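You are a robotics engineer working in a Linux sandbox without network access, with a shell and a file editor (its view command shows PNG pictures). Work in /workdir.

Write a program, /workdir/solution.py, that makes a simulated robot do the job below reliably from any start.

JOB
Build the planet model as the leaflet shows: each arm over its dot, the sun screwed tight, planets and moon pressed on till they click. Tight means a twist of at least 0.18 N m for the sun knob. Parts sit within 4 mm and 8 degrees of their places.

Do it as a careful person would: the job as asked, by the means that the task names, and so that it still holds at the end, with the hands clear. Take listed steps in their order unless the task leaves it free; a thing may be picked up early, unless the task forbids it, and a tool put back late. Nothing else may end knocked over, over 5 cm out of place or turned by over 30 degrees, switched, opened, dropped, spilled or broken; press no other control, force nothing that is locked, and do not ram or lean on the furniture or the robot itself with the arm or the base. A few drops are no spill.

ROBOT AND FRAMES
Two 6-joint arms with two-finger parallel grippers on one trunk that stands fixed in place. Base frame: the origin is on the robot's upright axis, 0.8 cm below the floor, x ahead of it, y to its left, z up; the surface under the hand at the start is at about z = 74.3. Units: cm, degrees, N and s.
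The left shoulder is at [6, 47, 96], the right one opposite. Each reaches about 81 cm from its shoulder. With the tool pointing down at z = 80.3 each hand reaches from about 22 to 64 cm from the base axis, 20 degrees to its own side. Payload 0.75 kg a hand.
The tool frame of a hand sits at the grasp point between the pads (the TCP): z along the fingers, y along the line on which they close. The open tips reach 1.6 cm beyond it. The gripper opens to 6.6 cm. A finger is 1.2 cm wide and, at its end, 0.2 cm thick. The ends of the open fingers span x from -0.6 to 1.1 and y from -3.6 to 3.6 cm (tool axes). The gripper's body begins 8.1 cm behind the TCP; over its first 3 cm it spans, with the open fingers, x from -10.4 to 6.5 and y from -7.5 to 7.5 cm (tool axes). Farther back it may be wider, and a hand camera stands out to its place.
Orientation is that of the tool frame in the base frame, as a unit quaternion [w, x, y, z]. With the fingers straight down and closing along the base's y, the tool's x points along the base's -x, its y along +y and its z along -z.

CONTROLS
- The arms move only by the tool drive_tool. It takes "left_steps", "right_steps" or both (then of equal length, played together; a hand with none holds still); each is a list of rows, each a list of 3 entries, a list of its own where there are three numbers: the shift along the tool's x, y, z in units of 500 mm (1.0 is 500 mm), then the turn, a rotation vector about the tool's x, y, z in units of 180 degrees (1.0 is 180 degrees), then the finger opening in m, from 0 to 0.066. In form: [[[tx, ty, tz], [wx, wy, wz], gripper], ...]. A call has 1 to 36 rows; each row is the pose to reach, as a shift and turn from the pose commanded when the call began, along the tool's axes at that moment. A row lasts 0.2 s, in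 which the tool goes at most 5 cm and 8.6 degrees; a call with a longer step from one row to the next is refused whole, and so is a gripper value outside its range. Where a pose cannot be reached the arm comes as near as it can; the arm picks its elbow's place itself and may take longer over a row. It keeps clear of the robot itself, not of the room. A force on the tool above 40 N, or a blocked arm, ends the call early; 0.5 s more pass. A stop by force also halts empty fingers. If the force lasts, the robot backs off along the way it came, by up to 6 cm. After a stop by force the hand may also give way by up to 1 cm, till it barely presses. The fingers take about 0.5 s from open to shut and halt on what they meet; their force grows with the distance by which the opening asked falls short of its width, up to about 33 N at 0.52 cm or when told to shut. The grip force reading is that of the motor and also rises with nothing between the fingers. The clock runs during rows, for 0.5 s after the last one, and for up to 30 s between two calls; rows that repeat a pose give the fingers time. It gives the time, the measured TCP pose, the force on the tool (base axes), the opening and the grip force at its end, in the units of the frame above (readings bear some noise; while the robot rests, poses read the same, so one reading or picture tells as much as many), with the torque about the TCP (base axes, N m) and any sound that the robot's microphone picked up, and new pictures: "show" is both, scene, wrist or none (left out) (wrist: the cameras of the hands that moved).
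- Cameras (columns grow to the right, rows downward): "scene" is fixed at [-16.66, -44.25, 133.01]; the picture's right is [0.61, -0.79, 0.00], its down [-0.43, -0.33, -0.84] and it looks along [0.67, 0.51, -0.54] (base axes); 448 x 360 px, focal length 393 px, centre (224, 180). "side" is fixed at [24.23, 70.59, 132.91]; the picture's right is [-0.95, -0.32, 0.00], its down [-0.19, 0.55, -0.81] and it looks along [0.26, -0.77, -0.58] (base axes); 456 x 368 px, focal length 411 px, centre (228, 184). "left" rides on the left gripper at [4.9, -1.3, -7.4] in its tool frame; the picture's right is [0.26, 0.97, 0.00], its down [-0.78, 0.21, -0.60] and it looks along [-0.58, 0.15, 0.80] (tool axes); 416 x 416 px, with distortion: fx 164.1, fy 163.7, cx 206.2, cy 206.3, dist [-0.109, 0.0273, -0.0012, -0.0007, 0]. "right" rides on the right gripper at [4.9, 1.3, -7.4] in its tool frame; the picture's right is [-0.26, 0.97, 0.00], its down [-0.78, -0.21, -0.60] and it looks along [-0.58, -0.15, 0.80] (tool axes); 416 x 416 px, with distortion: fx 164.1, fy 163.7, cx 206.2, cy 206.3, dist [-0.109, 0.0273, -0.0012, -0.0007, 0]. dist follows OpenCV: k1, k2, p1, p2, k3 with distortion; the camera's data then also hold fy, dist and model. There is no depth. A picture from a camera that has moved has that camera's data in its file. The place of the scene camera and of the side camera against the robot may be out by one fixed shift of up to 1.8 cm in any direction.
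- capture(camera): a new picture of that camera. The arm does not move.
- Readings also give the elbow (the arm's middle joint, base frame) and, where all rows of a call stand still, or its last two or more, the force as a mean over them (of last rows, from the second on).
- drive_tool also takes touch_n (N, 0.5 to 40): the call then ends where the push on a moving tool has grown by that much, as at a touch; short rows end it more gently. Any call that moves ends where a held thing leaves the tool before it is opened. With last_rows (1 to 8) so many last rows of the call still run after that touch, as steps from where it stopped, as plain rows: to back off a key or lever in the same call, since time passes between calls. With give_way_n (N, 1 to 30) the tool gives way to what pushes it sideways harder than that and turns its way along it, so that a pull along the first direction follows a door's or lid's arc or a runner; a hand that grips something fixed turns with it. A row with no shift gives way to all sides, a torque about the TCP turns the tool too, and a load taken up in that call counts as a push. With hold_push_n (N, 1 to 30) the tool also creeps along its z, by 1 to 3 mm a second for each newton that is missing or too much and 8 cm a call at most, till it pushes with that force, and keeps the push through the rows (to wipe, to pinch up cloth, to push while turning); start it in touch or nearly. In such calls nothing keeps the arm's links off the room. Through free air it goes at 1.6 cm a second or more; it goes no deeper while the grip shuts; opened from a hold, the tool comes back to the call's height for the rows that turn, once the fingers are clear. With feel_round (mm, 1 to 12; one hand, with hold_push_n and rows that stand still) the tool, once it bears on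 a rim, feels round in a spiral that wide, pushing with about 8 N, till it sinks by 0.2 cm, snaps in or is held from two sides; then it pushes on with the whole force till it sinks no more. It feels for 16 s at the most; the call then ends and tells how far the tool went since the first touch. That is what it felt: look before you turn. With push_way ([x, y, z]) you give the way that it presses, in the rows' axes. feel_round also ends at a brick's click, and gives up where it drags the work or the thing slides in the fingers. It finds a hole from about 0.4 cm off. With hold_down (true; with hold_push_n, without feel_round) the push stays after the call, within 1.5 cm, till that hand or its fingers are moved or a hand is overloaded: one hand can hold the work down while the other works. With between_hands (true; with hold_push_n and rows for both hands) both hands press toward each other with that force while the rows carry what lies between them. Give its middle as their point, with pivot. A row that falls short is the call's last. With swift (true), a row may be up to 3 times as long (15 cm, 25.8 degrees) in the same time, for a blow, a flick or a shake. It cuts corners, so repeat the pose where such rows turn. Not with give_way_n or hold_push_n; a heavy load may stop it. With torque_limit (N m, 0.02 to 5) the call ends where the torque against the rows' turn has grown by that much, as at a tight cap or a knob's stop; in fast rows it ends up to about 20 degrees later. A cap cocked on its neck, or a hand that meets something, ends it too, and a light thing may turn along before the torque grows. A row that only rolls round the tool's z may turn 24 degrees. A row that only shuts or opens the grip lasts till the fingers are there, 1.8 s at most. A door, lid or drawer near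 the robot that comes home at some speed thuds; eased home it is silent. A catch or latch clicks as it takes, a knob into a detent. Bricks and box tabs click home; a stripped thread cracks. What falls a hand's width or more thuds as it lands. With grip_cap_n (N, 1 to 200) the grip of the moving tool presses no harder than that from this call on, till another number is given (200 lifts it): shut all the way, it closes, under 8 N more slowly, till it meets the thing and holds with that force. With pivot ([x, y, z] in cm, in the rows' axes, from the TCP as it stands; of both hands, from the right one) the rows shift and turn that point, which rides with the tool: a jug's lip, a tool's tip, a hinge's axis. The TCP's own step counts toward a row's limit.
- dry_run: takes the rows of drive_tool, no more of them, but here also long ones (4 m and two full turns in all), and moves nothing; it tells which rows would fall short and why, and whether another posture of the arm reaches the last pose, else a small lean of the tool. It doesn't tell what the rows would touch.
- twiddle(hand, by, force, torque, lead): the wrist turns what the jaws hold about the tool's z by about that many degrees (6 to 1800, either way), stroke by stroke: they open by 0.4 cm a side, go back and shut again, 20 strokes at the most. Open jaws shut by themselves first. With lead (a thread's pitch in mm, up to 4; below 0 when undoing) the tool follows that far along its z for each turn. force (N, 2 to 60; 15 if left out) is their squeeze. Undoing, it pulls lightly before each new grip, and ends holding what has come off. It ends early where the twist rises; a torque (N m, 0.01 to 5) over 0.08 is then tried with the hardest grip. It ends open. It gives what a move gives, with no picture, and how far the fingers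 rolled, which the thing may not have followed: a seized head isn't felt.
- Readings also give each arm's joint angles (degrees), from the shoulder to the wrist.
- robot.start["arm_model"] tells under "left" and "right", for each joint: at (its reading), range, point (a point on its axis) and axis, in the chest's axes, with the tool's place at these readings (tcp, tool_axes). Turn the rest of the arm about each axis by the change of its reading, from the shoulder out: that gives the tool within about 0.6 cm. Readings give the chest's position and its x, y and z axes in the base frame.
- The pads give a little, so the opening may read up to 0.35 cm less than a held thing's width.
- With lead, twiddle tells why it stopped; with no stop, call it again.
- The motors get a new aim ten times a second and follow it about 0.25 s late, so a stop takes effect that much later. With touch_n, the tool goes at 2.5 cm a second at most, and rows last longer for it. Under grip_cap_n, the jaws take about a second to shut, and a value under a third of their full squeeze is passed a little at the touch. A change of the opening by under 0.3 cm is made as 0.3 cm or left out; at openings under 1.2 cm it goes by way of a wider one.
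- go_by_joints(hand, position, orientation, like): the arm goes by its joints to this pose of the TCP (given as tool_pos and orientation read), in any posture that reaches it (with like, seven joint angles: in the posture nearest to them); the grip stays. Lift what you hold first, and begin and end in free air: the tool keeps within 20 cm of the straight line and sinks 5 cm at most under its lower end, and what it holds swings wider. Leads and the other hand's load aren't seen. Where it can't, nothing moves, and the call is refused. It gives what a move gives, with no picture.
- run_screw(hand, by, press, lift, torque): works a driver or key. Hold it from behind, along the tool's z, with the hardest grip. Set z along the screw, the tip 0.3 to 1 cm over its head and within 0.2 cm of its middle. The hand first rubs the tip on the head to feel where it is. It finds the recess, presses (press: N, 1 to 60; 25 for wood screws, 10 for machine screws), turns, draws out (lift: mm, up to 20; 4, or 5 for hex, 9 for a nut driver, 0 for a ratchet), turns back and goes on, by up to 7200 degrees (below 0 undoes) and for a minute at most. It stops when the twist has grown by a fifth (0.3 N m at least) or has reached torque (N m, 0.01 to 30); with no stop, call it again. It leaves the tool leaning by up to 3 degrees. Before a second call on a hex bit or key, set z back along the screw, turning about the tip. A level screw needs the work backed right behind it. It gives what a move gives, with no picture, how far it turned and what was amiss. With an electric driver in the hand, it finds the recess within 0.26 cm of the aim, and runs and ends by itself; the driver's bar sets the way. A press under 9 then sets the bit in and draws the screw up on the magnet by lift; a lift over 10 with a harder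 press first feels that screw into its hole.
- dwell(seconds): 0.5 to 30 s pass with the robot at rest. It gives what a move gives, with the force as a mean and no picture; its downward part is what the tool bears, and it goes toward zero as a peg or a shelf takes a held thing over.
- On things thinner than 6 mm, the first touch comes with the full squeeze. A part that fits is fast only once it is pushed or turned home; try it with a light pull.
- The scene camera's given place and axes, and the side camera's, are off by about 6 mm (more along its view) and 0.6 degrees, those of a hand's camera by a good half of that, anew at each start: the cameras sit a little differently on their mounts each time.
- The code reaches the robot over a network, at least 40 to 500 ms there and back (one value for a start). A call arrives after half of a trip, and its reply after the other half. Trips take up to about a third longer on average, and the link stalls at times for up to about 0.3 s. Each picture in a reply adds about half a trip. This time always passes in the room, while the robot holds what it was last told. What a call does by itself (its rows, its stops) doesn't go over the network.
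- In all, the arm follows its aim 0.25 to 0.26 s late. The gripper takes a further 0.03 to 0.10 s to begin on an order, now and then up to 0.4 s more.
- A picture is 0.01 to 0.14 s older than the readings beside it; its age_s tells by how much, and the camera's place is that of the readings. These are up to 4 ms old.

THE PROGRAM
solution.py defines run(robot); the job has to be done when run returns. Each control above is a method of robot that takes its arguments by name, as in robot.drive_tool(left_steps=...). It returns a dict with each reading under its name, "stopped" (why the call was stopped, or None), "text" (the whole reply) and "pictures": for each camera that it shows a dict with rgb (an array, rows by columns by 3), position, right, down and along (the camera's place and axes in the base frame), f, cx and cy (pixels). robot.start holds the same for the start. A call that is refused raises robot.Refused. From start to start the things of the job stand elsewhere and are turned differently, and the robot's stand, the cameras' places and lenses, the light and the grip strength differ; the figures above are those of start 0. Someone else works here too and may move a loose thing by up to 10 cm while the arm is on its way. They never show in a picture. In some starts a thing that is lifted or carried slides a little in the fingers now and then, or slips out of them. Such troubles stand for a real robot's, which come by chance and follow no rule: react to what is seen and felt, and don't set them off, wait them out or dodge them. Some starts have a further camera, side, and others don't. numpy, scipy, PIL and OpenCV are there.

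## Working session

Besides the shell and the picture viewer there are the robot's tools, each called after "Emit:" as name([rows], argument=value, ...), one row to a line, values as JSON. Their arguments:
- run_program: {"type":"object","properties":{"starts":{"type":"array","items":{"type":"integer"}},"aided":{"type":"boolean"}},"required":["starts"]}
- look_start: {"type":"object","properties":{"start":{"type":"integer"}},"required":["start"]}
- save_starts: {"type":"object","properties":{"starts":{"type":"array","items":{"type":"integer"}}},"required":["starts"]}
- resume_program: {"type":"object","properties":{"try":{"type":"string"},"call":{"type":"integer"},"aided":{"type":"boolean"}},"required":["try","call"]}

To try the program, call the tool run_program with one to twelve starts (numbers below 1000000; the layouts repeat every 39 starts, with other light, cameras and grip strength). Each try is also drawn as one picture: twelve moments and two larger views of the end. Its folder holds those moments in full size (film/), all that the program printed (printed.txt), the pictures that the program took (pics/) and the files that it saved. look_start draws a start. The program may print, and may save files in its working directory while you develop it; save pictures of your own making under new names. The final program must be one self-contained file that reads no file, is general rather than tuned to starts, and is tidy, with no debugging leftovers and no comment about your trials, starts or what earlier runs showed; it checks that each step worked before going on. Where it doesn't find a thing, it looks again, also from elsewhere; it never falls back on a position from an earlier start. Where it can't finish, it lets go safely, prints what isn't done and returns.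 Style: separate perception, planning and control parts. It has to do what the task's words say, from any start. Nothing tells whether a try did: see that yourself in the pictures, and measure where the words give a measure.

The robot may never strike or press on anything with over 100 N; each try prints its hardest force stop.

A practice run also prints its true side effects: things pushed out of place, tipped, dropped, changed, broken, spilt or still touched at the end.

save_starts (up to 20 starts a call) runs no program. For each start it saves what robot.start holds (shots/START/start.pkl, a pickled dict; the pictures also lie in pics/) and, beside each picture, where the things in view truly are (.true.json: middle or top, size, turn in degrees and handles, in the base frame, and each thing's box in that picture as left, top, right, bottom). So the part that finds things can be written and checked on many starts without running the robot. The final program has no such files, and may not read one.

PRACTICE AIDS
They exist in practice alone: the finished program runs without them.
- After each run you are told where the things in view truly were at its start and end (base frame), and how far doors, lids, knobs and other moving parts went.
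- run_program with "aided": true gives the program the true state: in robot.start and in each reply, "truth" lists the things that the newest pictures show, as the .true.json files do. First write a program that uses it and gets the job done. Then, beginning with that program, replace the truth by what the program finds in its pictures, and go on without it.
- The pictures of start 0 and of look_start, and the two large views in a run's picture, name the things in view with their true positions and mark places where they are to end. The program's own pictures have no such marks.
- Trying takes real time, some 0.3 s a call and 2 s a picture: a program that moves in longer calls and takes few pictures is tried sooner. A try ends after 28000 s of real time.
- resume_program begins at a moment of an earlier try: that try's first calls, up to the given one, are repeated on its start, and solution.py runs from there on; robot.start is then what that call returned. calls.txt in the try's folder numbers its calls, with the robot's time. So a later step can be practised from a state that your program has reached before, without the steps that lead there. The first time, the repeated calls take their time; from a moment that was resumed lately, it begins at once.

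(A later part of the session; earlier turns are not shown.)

Emit:
run_program(starts=[132,171,105,106,107,108,109,110,111,112,113,114], aided=true)

```text
start 132: the program ran to its end; ended at 2378 s after 1484 calls; force stops 0; side effects: none; picture: runs/056_start132/film.png
truly, at the start (base frame, cm): star dial middle [54.5, -0.1, 80.5], turned 101.0 degrees; saturn arm middle [34.1, 22.8, 79.1], turned -84.0 degrees; jupiter arm middle [38.7, -24.6, 78.5], turned -84.0 degrees; mars arm middle [39.9, 24.6, 77.9], turned -84.0 degrees; earth arm middle [44.7, -24.0, 77.1], turned -84.0 degrees; venus arm middle [58.6, 29.7, 76.6], turned 3.0 degrees; mercury arm middle [69.4, -24.2, 75.9], turned -115.0 degrees; spacer collar middle [57.2, 19.8, 74.8], turned -116.0 degrees; saturn ball middle [45.6, 33.0, 75.6], turned 20.0 degrees; jupiter ball middle [56.2, -30.6, 75.9], turned 96.0 degrees; mars ball middle [53.2, 18.8, 75.2], turned 173.0 degrees; earth ball middle [57.4, -25.0, 75.4], turned 64.0 degrees; moon ball middle [46.5, -32.3, 75.0], turned -23.0 degrees; venus ball middle [35.4, 32.8, 75.3], turned 170.0 degrees; mercury ball middle [34.3, 3.3, 75.1], turned -105.0 degrees; sun knob middle [50.6, -20.0, 76.3], turned 137.0 degrees
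truly, at the end (base frame, cm): star dial middle [54.1, 0.9, 80.5], turned 102.0 degrees; saturn arm middle [55.2, -4.4, 81.8], turned -78.0 degrees; jupiter arm middle [53.2, 5.4, 82.4], turned 102.0 degrees; mars arm middle [51.3, -1.6, 83.0], turned -139.0 degrees; earth arm middle [57.5, 3.8, 83.7], turned 41.0 degrees; venus arm middle [52.0, 1.6, 84.3], turned 161.0 degrees; mercury arm middle [55.5, 0.4, 85.0], turned -18.0 degrees; spacer collar middle [54.1, 0.9, 85.1], turned -145.0 degrees; saturn ball middle [56.5, -10.4, 87.6], turned -46.0 degrees; jupiter ball middle [52.0, 10.7, 87.9], turned 165.0 degrees; mars ball middle [47.8, -4.6, 87.2], turned -172.0 degrees; earth ball middle [59.2, 5.4, 87.3], turned 76.0 degrees; moon ball middle [61.4, 7.4, 86.9], turned 118.0 degrees; venus ball middle [49.2, 2.5, 87.2], turned 95.0 degrees; mercury ball middle [57.7, -0.3, 87.0], turned -109.0 degrees; sun knob middle [54.1, 0.9, 87.9], turned 78.0 degrees

start 171: the program ran to its end; ended at 552 s after 359 calls; force stops 0; side effects: none; picture: runs/056_start171/film.png
truly, at the start (base frame, cm): star dial middle [54.5, -0.1, 80.7], turned 101.0 degrees; saturn arm middle [34.1, 22.8, 79.4], turned -84.0 degrees; jupiter arm middle [38.7, -24.6, 78.7], turned -84.0 degrees; mars arm middle [39.9, 24.6, 78.1], turned -84.0 degrees; earth arm middle [44.7, -24.0, 77.4], turned -84.0 degrees; venus arm middle [58.6, 29.7, 76.8], turned 3.0 degrees; mercury arm middle [69.4, -24.2, 76.2], turned -115.0 degrees; spacer collar middle [57.2, 19.8, 75.0], turned -116.0 degrees; saturn ball middle [45.6, 33.0, 75.9], turned 20.0 degrees; jupiter ball middle [56.2, -30.6, 76.2], turned 96.0 degrees; mars ball middle [53.2, 18.8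, 75.5], turned 173.0 degrees; earth ball middle [57.4, -25.0, 75.6], turned 64.0 degrees; moon ball middle [46.5, -32.3, 75.2], turned -23.0 degrees; venus ball middle [35.4, 32.8, 75.6], turned 170.0 degrees; mercury ball middle [34.3, 3.3, 75.4], turned -105.0 degrees; sun knob middle [50.6, -20.0, 76.6], turned 137.0 degrees
truly, at the end (base frame, cm): star dial middle [54.5, -0.1, 80.7], turned 101.0 degrees; saturn arm middle [55.5, -5.4, 82.0], turned -79.0 degrees; jupiter arm middle [53.7, 4.4, 82.7], turned 101.0 degrees; mars arm middle [51.6, -2.6, 83.3], turned -140.0 degrees; earth arm middle [57.9, 2.8, 83.9], turned 41.0 degrees; venus arm middle [52.5, 0.6, 84.6], turned 160.0 degrees; mercury arm middle [78.1, -26.6, 75.3], turned -95.0 degrees; spacer collar middle [57.2, 19.8, 75.0], turned -116.0 degrees; saturn ball middle [45.6, 33.1, 75.9], turned 20.0 degrees; jupiter ball middle [56.2, -30.6, 76.2], turned 96.0 degrees; mars ball middle [53.2, 18.8, 75.5], turned 173.0 degrees; earth ball middle [57.4, -25.0, 75.6], turned 64.0 degrees; moon ball middle [46.5, -32.3, 75.2], turned -23.0 degrees; venus ball middle [35.4, 32.8, 75.6], turned 170.0 degrees; mercury ball middle [34.3, 3.3, 75.4], turned -105.0 degrees; sun knob middle [50.6, -20.0, 76.6], turned 137.0 degrees

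start 105: the program ran to its end; ended at 1743 s after 1112 calls; force stops 0; side effects: none; picture: runs/056_start105/film.png
truly, at the start (base frame, cm): star dial middle [51.1, 3.3, 80.0], turned -91.0 degrees; saturn arm middle [36.1, 27.1, 78.6], turned -91.0 degrees; jupiter arm middle [35.0, 7.4, 77.8], turned 90.0 degrees; mars arm middle [42.1, 28.1, 77.4], turned -91.0 degrees; earth arm middle [37.9, -16.3, 76.4], turned 145.0 degrees; venus arm middle [48.1, 28.1, 76.1], turned -91.0 degrees; mercury arm middle [62.4, -24.3, 75.4], turned -97.0 degrees; spacer collar middle [61.1, 35.8, 74.3], turned -142.0 degrees; saturn ball middle [56.1, 21.7, 75.1], turned -146.0 degrees; jupiter ball middle [42.7, -29.7, 75.5], turned 17.0 degrees; mars ball middle [40.9, 20.3, 74.7], turned -19.0 degrees; earth ball middle [50.5, -20.8, 74.9], turned 105.0 degrees; moon ball middle [64.6, -15.0, 74.5], turned 28.0 degrees; venus ball middle [46.7, 34.7, 74.8], turned -65.0 degrees; mercury ball middle [57.7, -17.3, 74.6], turned 158.0 degrees; sun knob middle [32.8, -27.0, 75.8], turned 76.0 degrees
truly, at the end (base frame, cm): star dial middle [50.8, 3.4, 80.0], turned -91.0 degrees; saturn arm middle [50.9, 8.8, 81.3], turned 88.0 degrees; jupiter arm middle [50.6, -1.1, 81.9], turned -92.0 degrees; mars arm middle [54.1, 5.2, 82.6], turned 28.0 degrees; earth arm middle [46.8, 1.3, 83.2], turned -152.0 degrees; venus arm middle [52.6, 2.3, 83.8], turned -32.0 degrees; mercury arm middle [49.5, 4.2, 84.5], turned 148.0 degrees; spacer collar middle [50.8, 3.4, 84.6], turned 169.0 degrees; saturn ball middle [51.1, 15.0, 87.1], turned -160.0 degrees; jupiter ball middle [50.5, -6.6, 87.4], turned 83.0 degrees; mars ball middle [58.1, 7.4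, 86.7], turned 25.0 degrees; earth ball middle [44.8, 0.2, 86.8], turned 151.0 degrees; moon ball middle [42.2, -1.2, 86.4], turned 42.0 degrees; venus ball middle [55.2, 0.7, 86.8], turned -156.0 degrees; mercury ball middle [47.6, 5.4, 86.5], turned 159.0 degrees; sun knob middle [50.8, 3.4, 87.4], turned 138.0 degrees

start 106: the program ran to its end; ended at 2188 s after 1295 calls; force stops 0; side effects: none; picture: runs/056_start106/film.png
truly, at the start (base frame, cm): star dial middle [55.5, -1.3, 81.5], turned -92.0 degrees; saturn arm middle [41.1, 22.9, 80.1], turned -92.0 degrees; jupiter arm middle [39.1, -24.7, 79.4], turned -92.0 degrees; mars arm middle [46.1, 18.8, 78.9], turned -98.0 degrees; earth arm middle [45.1, -24.9, 78.1], turned -92.0 degrees; venus arm middle [53.2, 21.9, 77.5], turned 61.0 degrees; mercury arm middle [51.1, -23.6, 76.9], turned -92.0 degrees; spacer collar middle [46.4, 32.4, 75.7], turned -74.0 degrees; saturn ball middle [52.5, 31.1, 76.6], turned -174.0 degrees; jupiter ball middle [50.3, -34.0, 76.9], turned -93.0 degrees; mars ball middle [61.0, 27.6, 76.2], turned -161.0 degrees; earth ball middle [64.1, -31.6, 76.4], turned 131.0 degrees; moon ball middle [56.9, -16.8, 76.0], turned -37.0 degrees; venus ball middle [62.2, 16.7, 76.3], turned -45.0 degrees; mercury ball middle [39.4, -14.3, 76.1], turned -130.0 degrees; sun knob middle [37.2, 9.1, 77.3], turned -143.0 degrees
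truly, at the end (base frame, cm): star dial middle [55.6, -2.5, 81.5], turned -67.0 degrees; saturn arm middle [53.5, 2.4, 82.7], turned 112.0 degrees; jupiter arm middle [57.3, -6.8, 83.4], turned -68.0 degrees; mars arm middle [57.8, 0.5, 84.0], turned 53.0 degrees; earth arm middle [52.8, -6.1, 84.7], turned -128.0 degrees; venus arm middle [57.7, -2.8, 85.3], turned -7.0 degrees; mercury arm middle [54.1, -2.4, 85.9], turned 172.0 degrees; spacer collar middle [55.6, -2.6, 86.1], turned -130.0 degrees; saturn ball middle [51.1, 8.2, 88.6], turned 143.0 degrees; jupiter ball middle [59.4, -11.8, 88.9], turned -29.0 degrees; mars ball middle [60.6, 4.1, 88.2], turned -130.0 degrees; earth ball middle [51.4, -7.9, 88.3], turned 131.0 degrees; moon ball middle [49.5, -10.3, 87.9], turned -42.0 degrees; venus ball middle [60.7, -3.2, 88.2], turned 26.0 degrees; mercury ball middle [51.8, -2.1, 88.0], turned -2.0 degrees; sun knob middle [55.6, -2.5, 88.9], turned 134.0 degrees

start 107: the program ran to its end; ended at 1656 s after 1010 calls; force stops 0; side effects: none; picture: runs/056_start107/film.png
truly, at the start (base frame, cm): star dial middle [46.7, 0.6, 81.1], turned -88.0 degrees; saturn arm middle [30.5, 23.6, 79.8], turned -88.0 degrees; jupiter arm middle [32.2, -24.1, 79.1], turned -88.0 degrees; mars arm middle [36.4, 24.9, 78.5], turned -88.0 degrees; earth arm middle [55.0, -28.6, 77.5], turned 1.0 degrees; venus arm middle [45.4, 19.7, 77.2], turned -149.0 degrees; mercury arm middle [38.0, -21.8, 76.5], turned -64.0 degrees; spacer collar middle [53.0, 34.6, 75.4], turned -38.0 degrees; saturn ball middle [57.8, 23.7, 76.3], turned 20.0 degrees; jupiter ball middle [56.9, -22.3, 76.6], turned 83.0 degrees; mars ball middle [52.4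, 21.8, 75.9], turned -31.0 degrees; earth ball middle [30.3, -4.8, 76.0], turned 126.0 degrees; moon ball middle [62.2, -21.8, 75.6], turned 128.0 degrees; venus ball middle [44.0, 33.2, 76.0], turned -11.0 degrees; mercury ball middle [49.5, -16.0, 75.8], turned -85.0 degrees; sun knob middle [32.3, -12.2, 77.0], turned -88.0 degrees
truly, at the end (base frame, cm): star dial middle [46.3, 0.7, 81.1], turned -86.0 degrees; saturn arm middle [46.0, 6.1, 82.4], turned 94.0 degrees; jupiter arm middle [46.6, -3.9, 83.0], turned -86.0 degrees; mars arm middle [49.5, 2.8, 83.7], turned 33.0 degrees; earth arm middle [42.6, -1.8, 84.3], turned -146.0 degrees; venus arm middle [48.3, -0.3, 85.0], turned -27.0 degrees; mercury arm middle [45.0, 1.4, 85.6], turned 153.0 degrees; spacer collar middle [46.3, 0.7, 85.8], turned -113.0 degrees; saturn ball middle [45.6, 12.3, 88.3], turned 4.0 degrees; jupiter ball middle [47.0, -9.3, 88.5], turned 103.0 degrees; mars ball middle [53.4, 5.3, 87.8], turned 38.0 degrees; earth ball middle [40.7, -3.1, 88.0], turned -130.0 degrees; moon ball middle [38.2, -4.7, 87.6], turned 149.0 degrees; venus ball middle [51.0, -1.6, 87.9], turned 43.0 degrees; mercury ball middle [42.9, 2.4, 87.7], turned -101.0 degrees; sun knob middle [46.3, 0.7, 88.5], turned 171.0 degrees

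start 108: the program ran to its end; ended at 2584 s after 1353 calls; force stops 0; side effects: none; picture: runs/056_start108/film.png
truly, at the start (base frame, cm): star dial middle [51.6, -0.8, 81.0], turned -88.0 degrees; saturn arm middle [35.4, 22.3, 79.6], turned -88.0 degrees; jupiter arm middle [36.8, -28.0, 78.9], turned -85.0 degrees; mars arm middle [41.4, 23.6, 78.3], turned -88.0 degrees; earth arm middle [33.9, 2.5, 77.3], turned 90.0 degrees; venus arm middle [52.4, 18.7, 77.0], turned 126.0 degrees; mercury arm middle [49.7, -28.0, 76.3], turned -47.0 degrees; spacer collar middle [53.0, 31.0, 75.2], turned 23.0 degrees; saturn ball middle [61.1, 17.0, 76.1], turned 67.0 degrees; jupiter ball middle [56.3, -25.6, 76.4], turned 51.0 degrees; mars ball middle [46.6, 15.0, 75.7], turned -53.0 degrees; earth ball middle [31.5, -13.6, 75.0], turned -114.0 degrees; moon ball middle [54.7, -17.8, 75.5], turned -99.0 degrees; venus ball middle [46.6, 30.1, 75.8], turned 75.0 degrees; mercury ball middle [72.2, -19.6, 74.5], turned -31.0 degrees; sun knob middle [42.8, -20.5, 76.8], turned 177.0 degrees
truly, at the end (base frame, cm): star dial middle [51.0, -0.9, 81.0], turned -86.0 degrees; saturn arm middle [50.7, 4.4, 82.2], turned 94.0 degrees; jupiter arm middle [51.3, -5.5, 82.8], turned -87.0 degrees; mars arm middle [54.1, 1.2, 83.5], turned 34.0 degrees; earth arm middle [47.3, -3.4, 84.1], turned -147.0 degrees; venus arm middle [53.0, -1.9, 84.8], turned -26.0 degrees; mercury arm middle [49.7, -0.3, 85.4], turned 153.0 degrees; spacer collar middle [51.0, -1.0, 85.6], turned -31.0 degrees; saturn ball middle [50.2, 10.6, 88.1], turned 51.0 degrees; jupiter ball middle [51.6, -11.0, 88.3], turned 66.0 degrees; mars ball middle [58.0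, 3.8, 87.6], turned -16.0 degrees; earth ball middle [45.3, -4.7, 87.8], turned 94.0 degrees; moon ball middle [42.8, -6.3, 87.4], turned -98.0 degrees; venus ball middle [55.7, -3.3, 87.7], turned 67.0 degrees; mercury ball middle [47.6, 0.8, 87.5], turned -105.0 degrees; sun knob middle [51.0, -0.9, 88.3], turned 137.0 degrees

start 109: the program ran to its end; ended at 3136 s after 1647 calls; force stops 0; side effects: none; picture: runs/056_start109/film.png
truly, at the start (base frame, cm): star dial middle [50.6, 1.9, 80.1], turned 179.0 degrees; saturn arm middle [33.3, 28.4, 78.5], turned -94.0 degrees; jupiter arm middle [29.8, -26.0, 77.9], turned -108.0 degrees; mars arm middle [40.3, 26.0, 77.5], turned -92.0 degrees; earth arm middle [38.7, -22.8, 76.7], turned -92.0 degrees; venus arm middle [46.3, 25.9, 76.1], turned -92.0 degrees; mercury arm middle [53.5, -16.8, 75.5], turned -129.0 degrees; spacer collar middle [51.9, 33.9, 74.4], turned -151.0 degrees; saturn ball middle [60.7, 33.1, 75.2], turned -165.0 degrees; jupiter ball middle [49.9, -31.4, 75.5], turned -11.0 degrees; mars ball middle [59.4, 20.6, 74.8], turned -92.0 degrees; earth ball middle [42.9, -15.9, 75.0], turned -14.0 degrees; moon ball middle [33.9, -6.6, 74.6], turned 143.0 degrees; venus ball middle [32.1, 4.2, 74.9], turned -89.0 degrees; mercury ball middle [59.0, -25.8, 74.7], turned 136.0 degrees; sun knob middle [57.7, -30.6, 75.9], turned -88.0 degrees
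truly, at the end (base frame, cm): star dial middle [50.3, 1.1, 80.1], turned -176.0 degrees; saturn arm middle [55.7, 1.4, 81.3], turned 3.0 degrees; jupiter arm middle [45.8, 0.7, 82.0], turned -175.0 degrees; mars arm middle [52.4, -2.1, 82.6], turned -57.0 degrees; earth arm middle [47.9, 4.9, 83.3], turned 122.0 degrees; venus arm middle [49.3, -0.8, 83.9], turned -117.0 degrees; mercury arm middle [51.0, 2.4, 84.5], turned 62.0 degrees; spacer collar middle [50.3, 1.1, 84.7], turned 126.0 degrees; saturn ball middle [36.1, 13.0, 75.2], turned 157.0 degrees; jupiter ball middle [40.3, 0.2, 87.5], turned -8.0 degrees; mars ball middle [54.9, -5.9, 86.8], turned -63.0 degrees; earth ball middle [46.7, 6.9, 86.9], turned 48.0 degrees; moon ball middle [45.1, 9.4, 86.5], turned 175.0 degrees; venus ball middle [47.9, -3.5, 86.8], turned -91.0 degrees; mercury ball middle [52.1, 4.5, 86.6], turned -170.0 degrees; sun knob middle [50.3, 1.1, 87.5], turned 129.0 degrees

start 110: the program ran to its end; ended at 1902 s after 1209 calls; force stops 0; side effects: none; picture: runs/056_start110/film.png
truly, at the start (base frame, cm): star dial middle [54.3, 4.9, 80.1], turned -96.0 degrees; saturn arm middle [41.5, 30.0, 78.7], turned -96.0 degrees; jupiter arm middle [36.4, -17.4, 78.0], turned -96.0 degrees; mars arm middle [47.6, 30.5, 77.4], turned -96.0 degrees; earth arm middle [42.3, -17.9, 76.7], turned -96.0 degrees; venus arm middle [54.5, 27.9, 76.1], turned 131.0 degrees; mercury arm middle [51.0, -24.9, 75.5], turned 76.0 degrees; spacer collar middle [36.8, 11.5, 74.3], turned -136.0 degrees; saturn ball middle [59.6, 36.5, 75.2], turned -161.0 degrees; jupiter ball middle [56.5, -24.0, 75.5], turned -54.0 degrees; mars ball middle [56.0, 21.2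, 74.8], turned -82.0 degrees; earth ball middle [35.8, -1.4, 75.0], turned -39.0 degrees; moon ball middle [49.6, -10.8, 74.6], turned -176.0 degrees; venus ball middle [65.2, 20.3, 74.9], turned -6.0 degrees; mercury ball middle [63.9, -20.0, 74.7], turned -60.0 degrees; sun knob middle [35.4, 5.0, 75.9], turned 46.0 degrees
truly, at the end (base frame, cm): star dial middle [54.1, 5.0, 80.1], turned -96.0 degrees; saturn arm middle [54.7, 10.3, 81.3], turned 84.0 degrees; jupiter arm middle [53.6, 0.4, 82.0], turned -96.0 degrees; mars arm middle [57.6, 6.5, 82.6], turned 24.0 degrees; earth arm middle [50.1, 3.2, 83.2], turned -157.0 degrees; venus arm middle [55.9, 3.7, 83.9], turned -36.0 degrees; mercury arm middle [53.0, 5.8, 84.5], turned 143.0 degrees; spacer collar middle [54.2, 5.0, 84.7], turned -63.0 degrees; saturn ball middle [55.4, 16.5, 87.2], turned 169.0 degrees; jupiter ball middle [53.1, -5.0, 87.4], turned -9.0 degrees; mars ball middle [61.8, 8.3, 86.8], turned -66.0 degrees; earth ball middle [47.9, 2.2, 86.9], turned -52.0 degrees; moon ball middle [45.2, 1.1, 86.5], turned -139.0 degrees; venus ball middle [58.3, 1.9, 86.8], turned -92.0 degrees; mercury ball middle [51.1, 7.2, 86.6], turned 21.0 degrees; sun knob middle [54.1, 5.0, 87.5], turned 6.0 degrees

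start 111: the program ran to its end; ended at 1620 s after 885 calls; force stops 0; side effects: none; picture: runs/056_start111/film.png
truly, at the start (base frame, cm): star dial middle [46.2, -5.7, 79.8], turned -94.0 degrees; saturn arm middle [32.5, 18.8, 78.4], turned -94.0 degrees; jupiter arm middle [29.2, -28.8, 77.8], turned -94.0 degrees; mars arm middle [38.5, 19.6, 77.2], turned -94.0 degrees; earth arm middle [35.2, -29.1, 76.5], turned -94.0 degrees; venus arm middle [46.1, 13.0, 75.9], turned -175.0 degrees; mercury arm middle [41.2, -37.4, 75.2], turned -59.0 degrees; spacer collar middle [49.1, 24.8, 74.1], turned 101.0 degrees; saturn ball middle [57.9, 21.5, 75.0], turned -94.0 degrees; jupiter ball middle [59.2, -27.6, 75.3], turned 150.0 degrees; mars ball middle [58.7, 10.0, 74.5], turned -125.0 degrees; earth ball middle [49.9, -29.0, 74.7], turned -142.0 degrees; moon ball middle [54.4, -22.8, 74.3], turned -2.0 degrees; venus ball middle [31.3, 5.6, 74.7], turned -110.0 degrees; mercury ball middle [30.7, -2.7, 74.4], turned 61.0 degrees; sun knob middle [43.7, -27.0, 75.7], turned 26.0 degrees
truly, at the end (base frame, cm): star dial middle [46.0, -6.3, 79.8], turned -92.0 degrees; saturn arm middle [46.2, -0.9, 81.1], turned 88.0 degrees; jupiter arm middle [45.8, -10.8, 81.7], turned -92.0 degrees; mars arm middle [49.3, -4.5, 82.4], turned 28.0 degrees; earth arm middle [42.0, -8.3, 83.0], turned -153.0 degrees; venus arm middle [47.8, -7.4, 83.6], turned -33.0 degrees; mercury arm middle [44.8, -5.5, 84.3], turned 147.0 degrees; spacer collar middle [46.0, -6.2, 84.5], turned 18.0 degrees; saturn ball middle [46.4, 5.3, 87.0], turned -108.0 degrees; jupiter ball middle [45.5, -16.3, 87.2], turned 150.0 degrees; mars ball middle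 [53.4, -2.4, 86.5], turned -126.0 degrees; earth ball middle [39.9, -9.4, 86.6], turned -81.0 degrees; moon ball middle [37.2, -10.7, 86.3], turned 43.0 degrees; venus ball middle [50.4, -9.1, 86.6], turned -110.0 degrees; mercury ball middle [42.8, -4.2, 86.4], turned 75.0 degrees; sun knob middle [46.0, -6.3, 87.2], turned -4.0 degrees

start 112: the program ran to its end; ended at 1956 s after 1121 calls; force stops 0; side effects: none; picture: runs/056_start112/film.png
truly, at the start (base frame, cm): star dial middle [48.5, -0.5, 81.5], turned -91.0 degrees; saturn arm middle [33.4, 23.3, 80.2], turned -91.0 degrees; jupiter arm middle [32.7, -24.4, 79.5], turned -91.0 degrees; mars arm middle [40.9, 20.6, 78.9], turned -88.0 degrees; earth arm middle [38.7, -24.4, 78.2], turned -91.0 degrees; venus arm middle [45.4, 24.4, 77.6], turned -91.0 degrees; mercury arm middle [51.7, -20.6, 76.9], turned 94.0 degrees; spacer collar middle [46.1, 31.4, 75.8], turned 17.0 degrees; saturn ball middle [56.4, 23.8, 76.7], turned -64.0 degrees; jupiter ball middle [45.6, -30.1, 77.0], turned 120.0 degrees; mars ball middle [50.4, 23.7, 76.3], turned 22.0 degrees; earth ball middle [58.4, -27.2, 76.4], turned 70.0 degrees; moon ball middle [30.9, -10.1, 76.0], turned -73.0 degrees; venus ball middle [59.9, 32.3, 76.4], turned 53.0 degrees; mercury ball middle [62.7, -22.9, 76.1], turned 123.0 degrees; sun knob middle [30.2, 3.8, 77.4], turned 24.0 degrees
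truly, at the end (base frame, cm): star dial middle [47.8, -0.9, 81.5], turned -91.0 degrees; saturn arm middle [47.9, 4.4, 82.8], turned 89.0 degrees; jupiter arm middle [47.7, -5.5, 83.4], turned -92.0 degrees; mars arm middle [51.1, 0.8, 84.1], turned 28.0 degrees; earth arm middle [43.9, -3.1, 84.7], turned -152.0 degrees; venus arm middle [49.7, -2.1, 85.3], turned -32.0 degrees; mercury arm middle [46.6, -0.2, 86.0], turned 148.0 degrees; spacer collar middle [47.8, -1.0, 86.1], turned -81.0 degrees; saturn ball middle [48.1, 10.6, 88.7], turned -63.0 degrees; jupiter ball middle [47.5, -11.0, 88.9], turned 108.0 degrees; mars ball middle [55.2, 3.0, 88.2], turned -21.0 degrees; earth ball middle [41.8, -4.2, 88.3], turned 28.0 degrees; moon ball middle [39.2, -5.6, 87.9], turned -88.0 degrees; venus ball middle [52.2, -3.7, 88.3], turned -3.0 degrees; mercury ball middle [44.6, 1.1, 88.0], turned 136.0 degrees; sun knob middle [47.8, -0.9, 88.9], turned -95.0 degrees

start 113: the program ran to its end; ended at 2002 s after 1341 calls; force stops 0; side effects: none; picture: runs/056_start113/film.png
truly, at the start (base frame, cm): star dial middle [51.0, 3.4, 81.5], turned -93.0 degrees; saturn arm middle [37.0, 27.8, 80.1], turned -93.0 degrees; jupiter arm middle [34.2, -19.8, 79.4], turned -93.0 degrees; mars arm middle [43.2, 24.9, 78.8], turned 93.0 degrees; earth arm middle [40.2, -20.1, 78.1], turned -93.0 degrees; venus arm middle [55.2, 36.8, 77.5], turned 11.0 degrees; mercury arm middle [52.7, -18.3, 76.9], turned -153.0 degrees; spacer collar middle [48.2, 34.8, 75.7], turned -3.0 degrees; saturn ball middle [53.6, 27.8, 76.6], turned 105.0 degrees; jupiter ball middle [66.1, -26.5, 75.8], turned -110.0 degrees; mars ball middle [64.3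, 33.6, 76.2], turned 152.0 degrees; earth ball middle [45.4, -18.9, 76.3], turned -81.0 degrees; venus ball middle [41.8, 37.6, 76.3], turned -28.0 degrees; mercury ball middle [63.5, -17.8, 76.1], turned 38.0 degrees; sun knob middle [31.8, -4.5, 77.3], turned -109.0 degrees; green project board middle [48.8, 3.5, 75.0], turned -93.0 degrees
truly, at the end (base frame, cm): star dial middle [50.6, 3.0, 81.5], turned -93.0 degrees; saturn arm middle [50.9, 8.4, 82.7], turned 87.0 degrees; jupiter arm middle [50.3, -1.5, 83.4], turned -93.0 degrees; mars arm middle [54.0, 4.7, 84.0], turned 27.0 degrees; earth arm middle [46.6, 1.1, 84.6], turned -154.0 degrees; venus arm middle [52.4, 1.8, 85.3], turned -33.0 degrees; mercury arm middle [49.4, 3.8, 85.9], turned 146.0 degrees; spacer collar middle [50.6, 3.0, 86.1], turned -81.0 degrees; saturn ball middle [51.2, 14.6, 88.6], turned 136.0 degrees; jupiter ball middle [50.0, -7.0, 88.9], turned 49.0 degrees; mars ball middle [58.1, 6.8, 88.1], turned 136.0 degrees; earth ball middle [44.5, 0.1, 88.3], turned -53.0 degrees; moon ball middle [41.8, -1.2, 87.9], turned -27.0 degrees; venus ball middle [55.0, 0.2, 88.2], turned 115.0 degrees; mercury ball middle [47.4, 5.1, 88.0], turned 59.0 degrees; sun knob middle [50.6, 3.0, 88.8], turned 177.0 degrees

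start 114: the program ran to its end; ended at 1918 s after 1075 calls; force stops 0; side effects: none; picture: runs/056_start114/film.png
truly, at the start (base frame, cm): star dial middle [44.0, 9.6, 79.9], turned -88.0 degrees; saturn arm middle [27.7, 32.6, 78.6], turned -88.0 degrees; jupiter arm middle [28.2, -14.1, 77.7], turned 68.0 degrees; mars arm middle [33.7, 34.0, 77.3], turned -88.0 degrees; earth arm middle [38.4, -15.5, 76.3], turned -93.0 degrees; venus arm middle [41.2, 40.2, 76.0], turned 75.0 degrees; mercury arm middle [44.8, -14.1, 75.3], turned -160.0 degrees; spacer collar middle [44.3, 32.2, 74.2], turned -109.0 degrees; saturn ball middle [53.8, 41.9, 75.1], turned -170.0 degrees; jupiter ball middle [44.2, -19.8, 75.4], turned 76.0 degrees; mars ball middle [51.6, 28.5, 74.7], turned 78.0 degrees; earth ball middle [51.3, -7.2, 74.8], turned -125.0 degrees; moon ball middle [60.8, -19.7, 73.4], turned 57.0 degrees; venus ball middle [53.9, 32.8, 74.8], turned -105.0 degrees; mercury ball middle [47.3, -23.8, 74.5], turned 78.0 degrees; sun knob middle [27.8, 3.9, 75.8], turned 178.0 degrees
truly, at the end (base frame, cm): star dial middle [43.8, 9.7, 79.9], turned -88.0 degrees; saturn arm middle [43.6, 15.0, 81.2], turned 92.0 degrees; jupiter arm middle [43.9, 5.1, 81.8], turned -88.0 degrees; mars arm middle [46.9, 11.7, 82.5], turned 32.0 degrees; earth arm middle [39.9, 7.3, 83.1], turned -148.0 degrees; venus arm middle [45.7, 8.6, 83.7], turned -28.0 degrees; mercury arm middle [42.4, 10.4, 84.4], turned 151.0 degrees; spacer collar middle [43.7, 9.7, 84.6], turned -28.0 degrees; saturn ball middle [43.4, 21.2, 87.1], turned 125.0 degrees; jupiter ball middle [44.0, -0.4, 87.3], turned 106.0 degrees; mars ball middle [50.9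, 14.1, 86.6], turned 108.0 degrees; earth ball middle [38.0, 6.1, 86.7], turned -132.0 degrees; moon ball middle [35.4, 4.5, 86.4], turned 100.0 degrees; venus ball middle [48.3, 7.2, 86.7], turned 150.0 degrees; mercury ball middle [40.4, 11.5, 86.5], turned 118.0 degrees; sun knob middle [43.8, 9.7, 87.3], turned 102.0 degrees
```

```bash
cd /workdir; for s in 132 171 105 106 107 108 109 110 111 112 113 114; do echo "== $s"; grep -h "Setback\|!! lag\|Not done\|Stopped\|built\|CRASH" runs/056_start$s/printed.txt | cut -c1-150; done
```

```text
== 132
  !! lag [-0.16  0.01 -1.09] 43
Setback: the mercury arm is not where it was
Setback: the mercury ball does not go over its pin
Setback: the saturn ball is not where it was
The planet model is built.
== 171
  !! lag [0.08 0.2  1.28] 9
Setback: the venus arm is not where it was
Setback: there is no way to bring the mercury arm to its seat
Setback: there is no way to bring the mercury arm to its seat
Setback: there is no way to bring the mercury arm to its seat
Setback: there is no way to bring the mercury arm to its seat
Not done: mercury arm, spacer collar, sun knob, venus ball, mercury ball, mars ball, moon ball, earth ball, saturn ball, jupiter ball
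== 105
The planet model is built.
== 106
Setback: the saturn arm does not go down the post
  !! lag [-0.14  0.05 -0.96] 1
  !! lag [-0.25  0.22 -0.97] 1
  !! lag [-0.39 -0.07 -1.1 ] 2
  !! lag [-0.16  0.04 -1.15] 13
Setback: the saturn arm is not where it was
Setback: the venus arm is not where it was
The planet model is built.
== 107
Setback: the mercury arm is not where it was
Setback: the mars ball is not where it was
The planet model is built.
== 108
Setback: there is no way to bring the mercury ball to its seat
The planet model is built.
== 109
Setback: the pin for the saturn ball is not to be seen
Setback: the pin for the saturn ball is not to be seen
Setback: the saturn ball is not where it was
Setback: the pin for the saturn ball is not to be seen
Setback: the pin for the saturn ball is not to be seen
Setback: the pin for the saturn ball is not to be seen
Setback: the pin for the saturn ball is not to be seen
Setback: the pin for the saturn ball is not to be seen
Setback: the pin for the saturn ball is not to be seen
Setback: the pin for the saturn ball is not to be seen
Not done: saturn ball
== 110
Setback: the saturn ball does not go over its pin
The planet model is built.
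== 111
The planet model is built.
== 112
Setback: the mercury arm is not where it was
The planet model is built.
== 113
Setback: the fingertips do not meet the earth ball
The planet model is built.
== 114
Setback: stopped in row 7 (left hand): the held thing left the tool; the commanded pose is now the measured one
Setback: the saturn ball is not where it was
The planet model is built.
```

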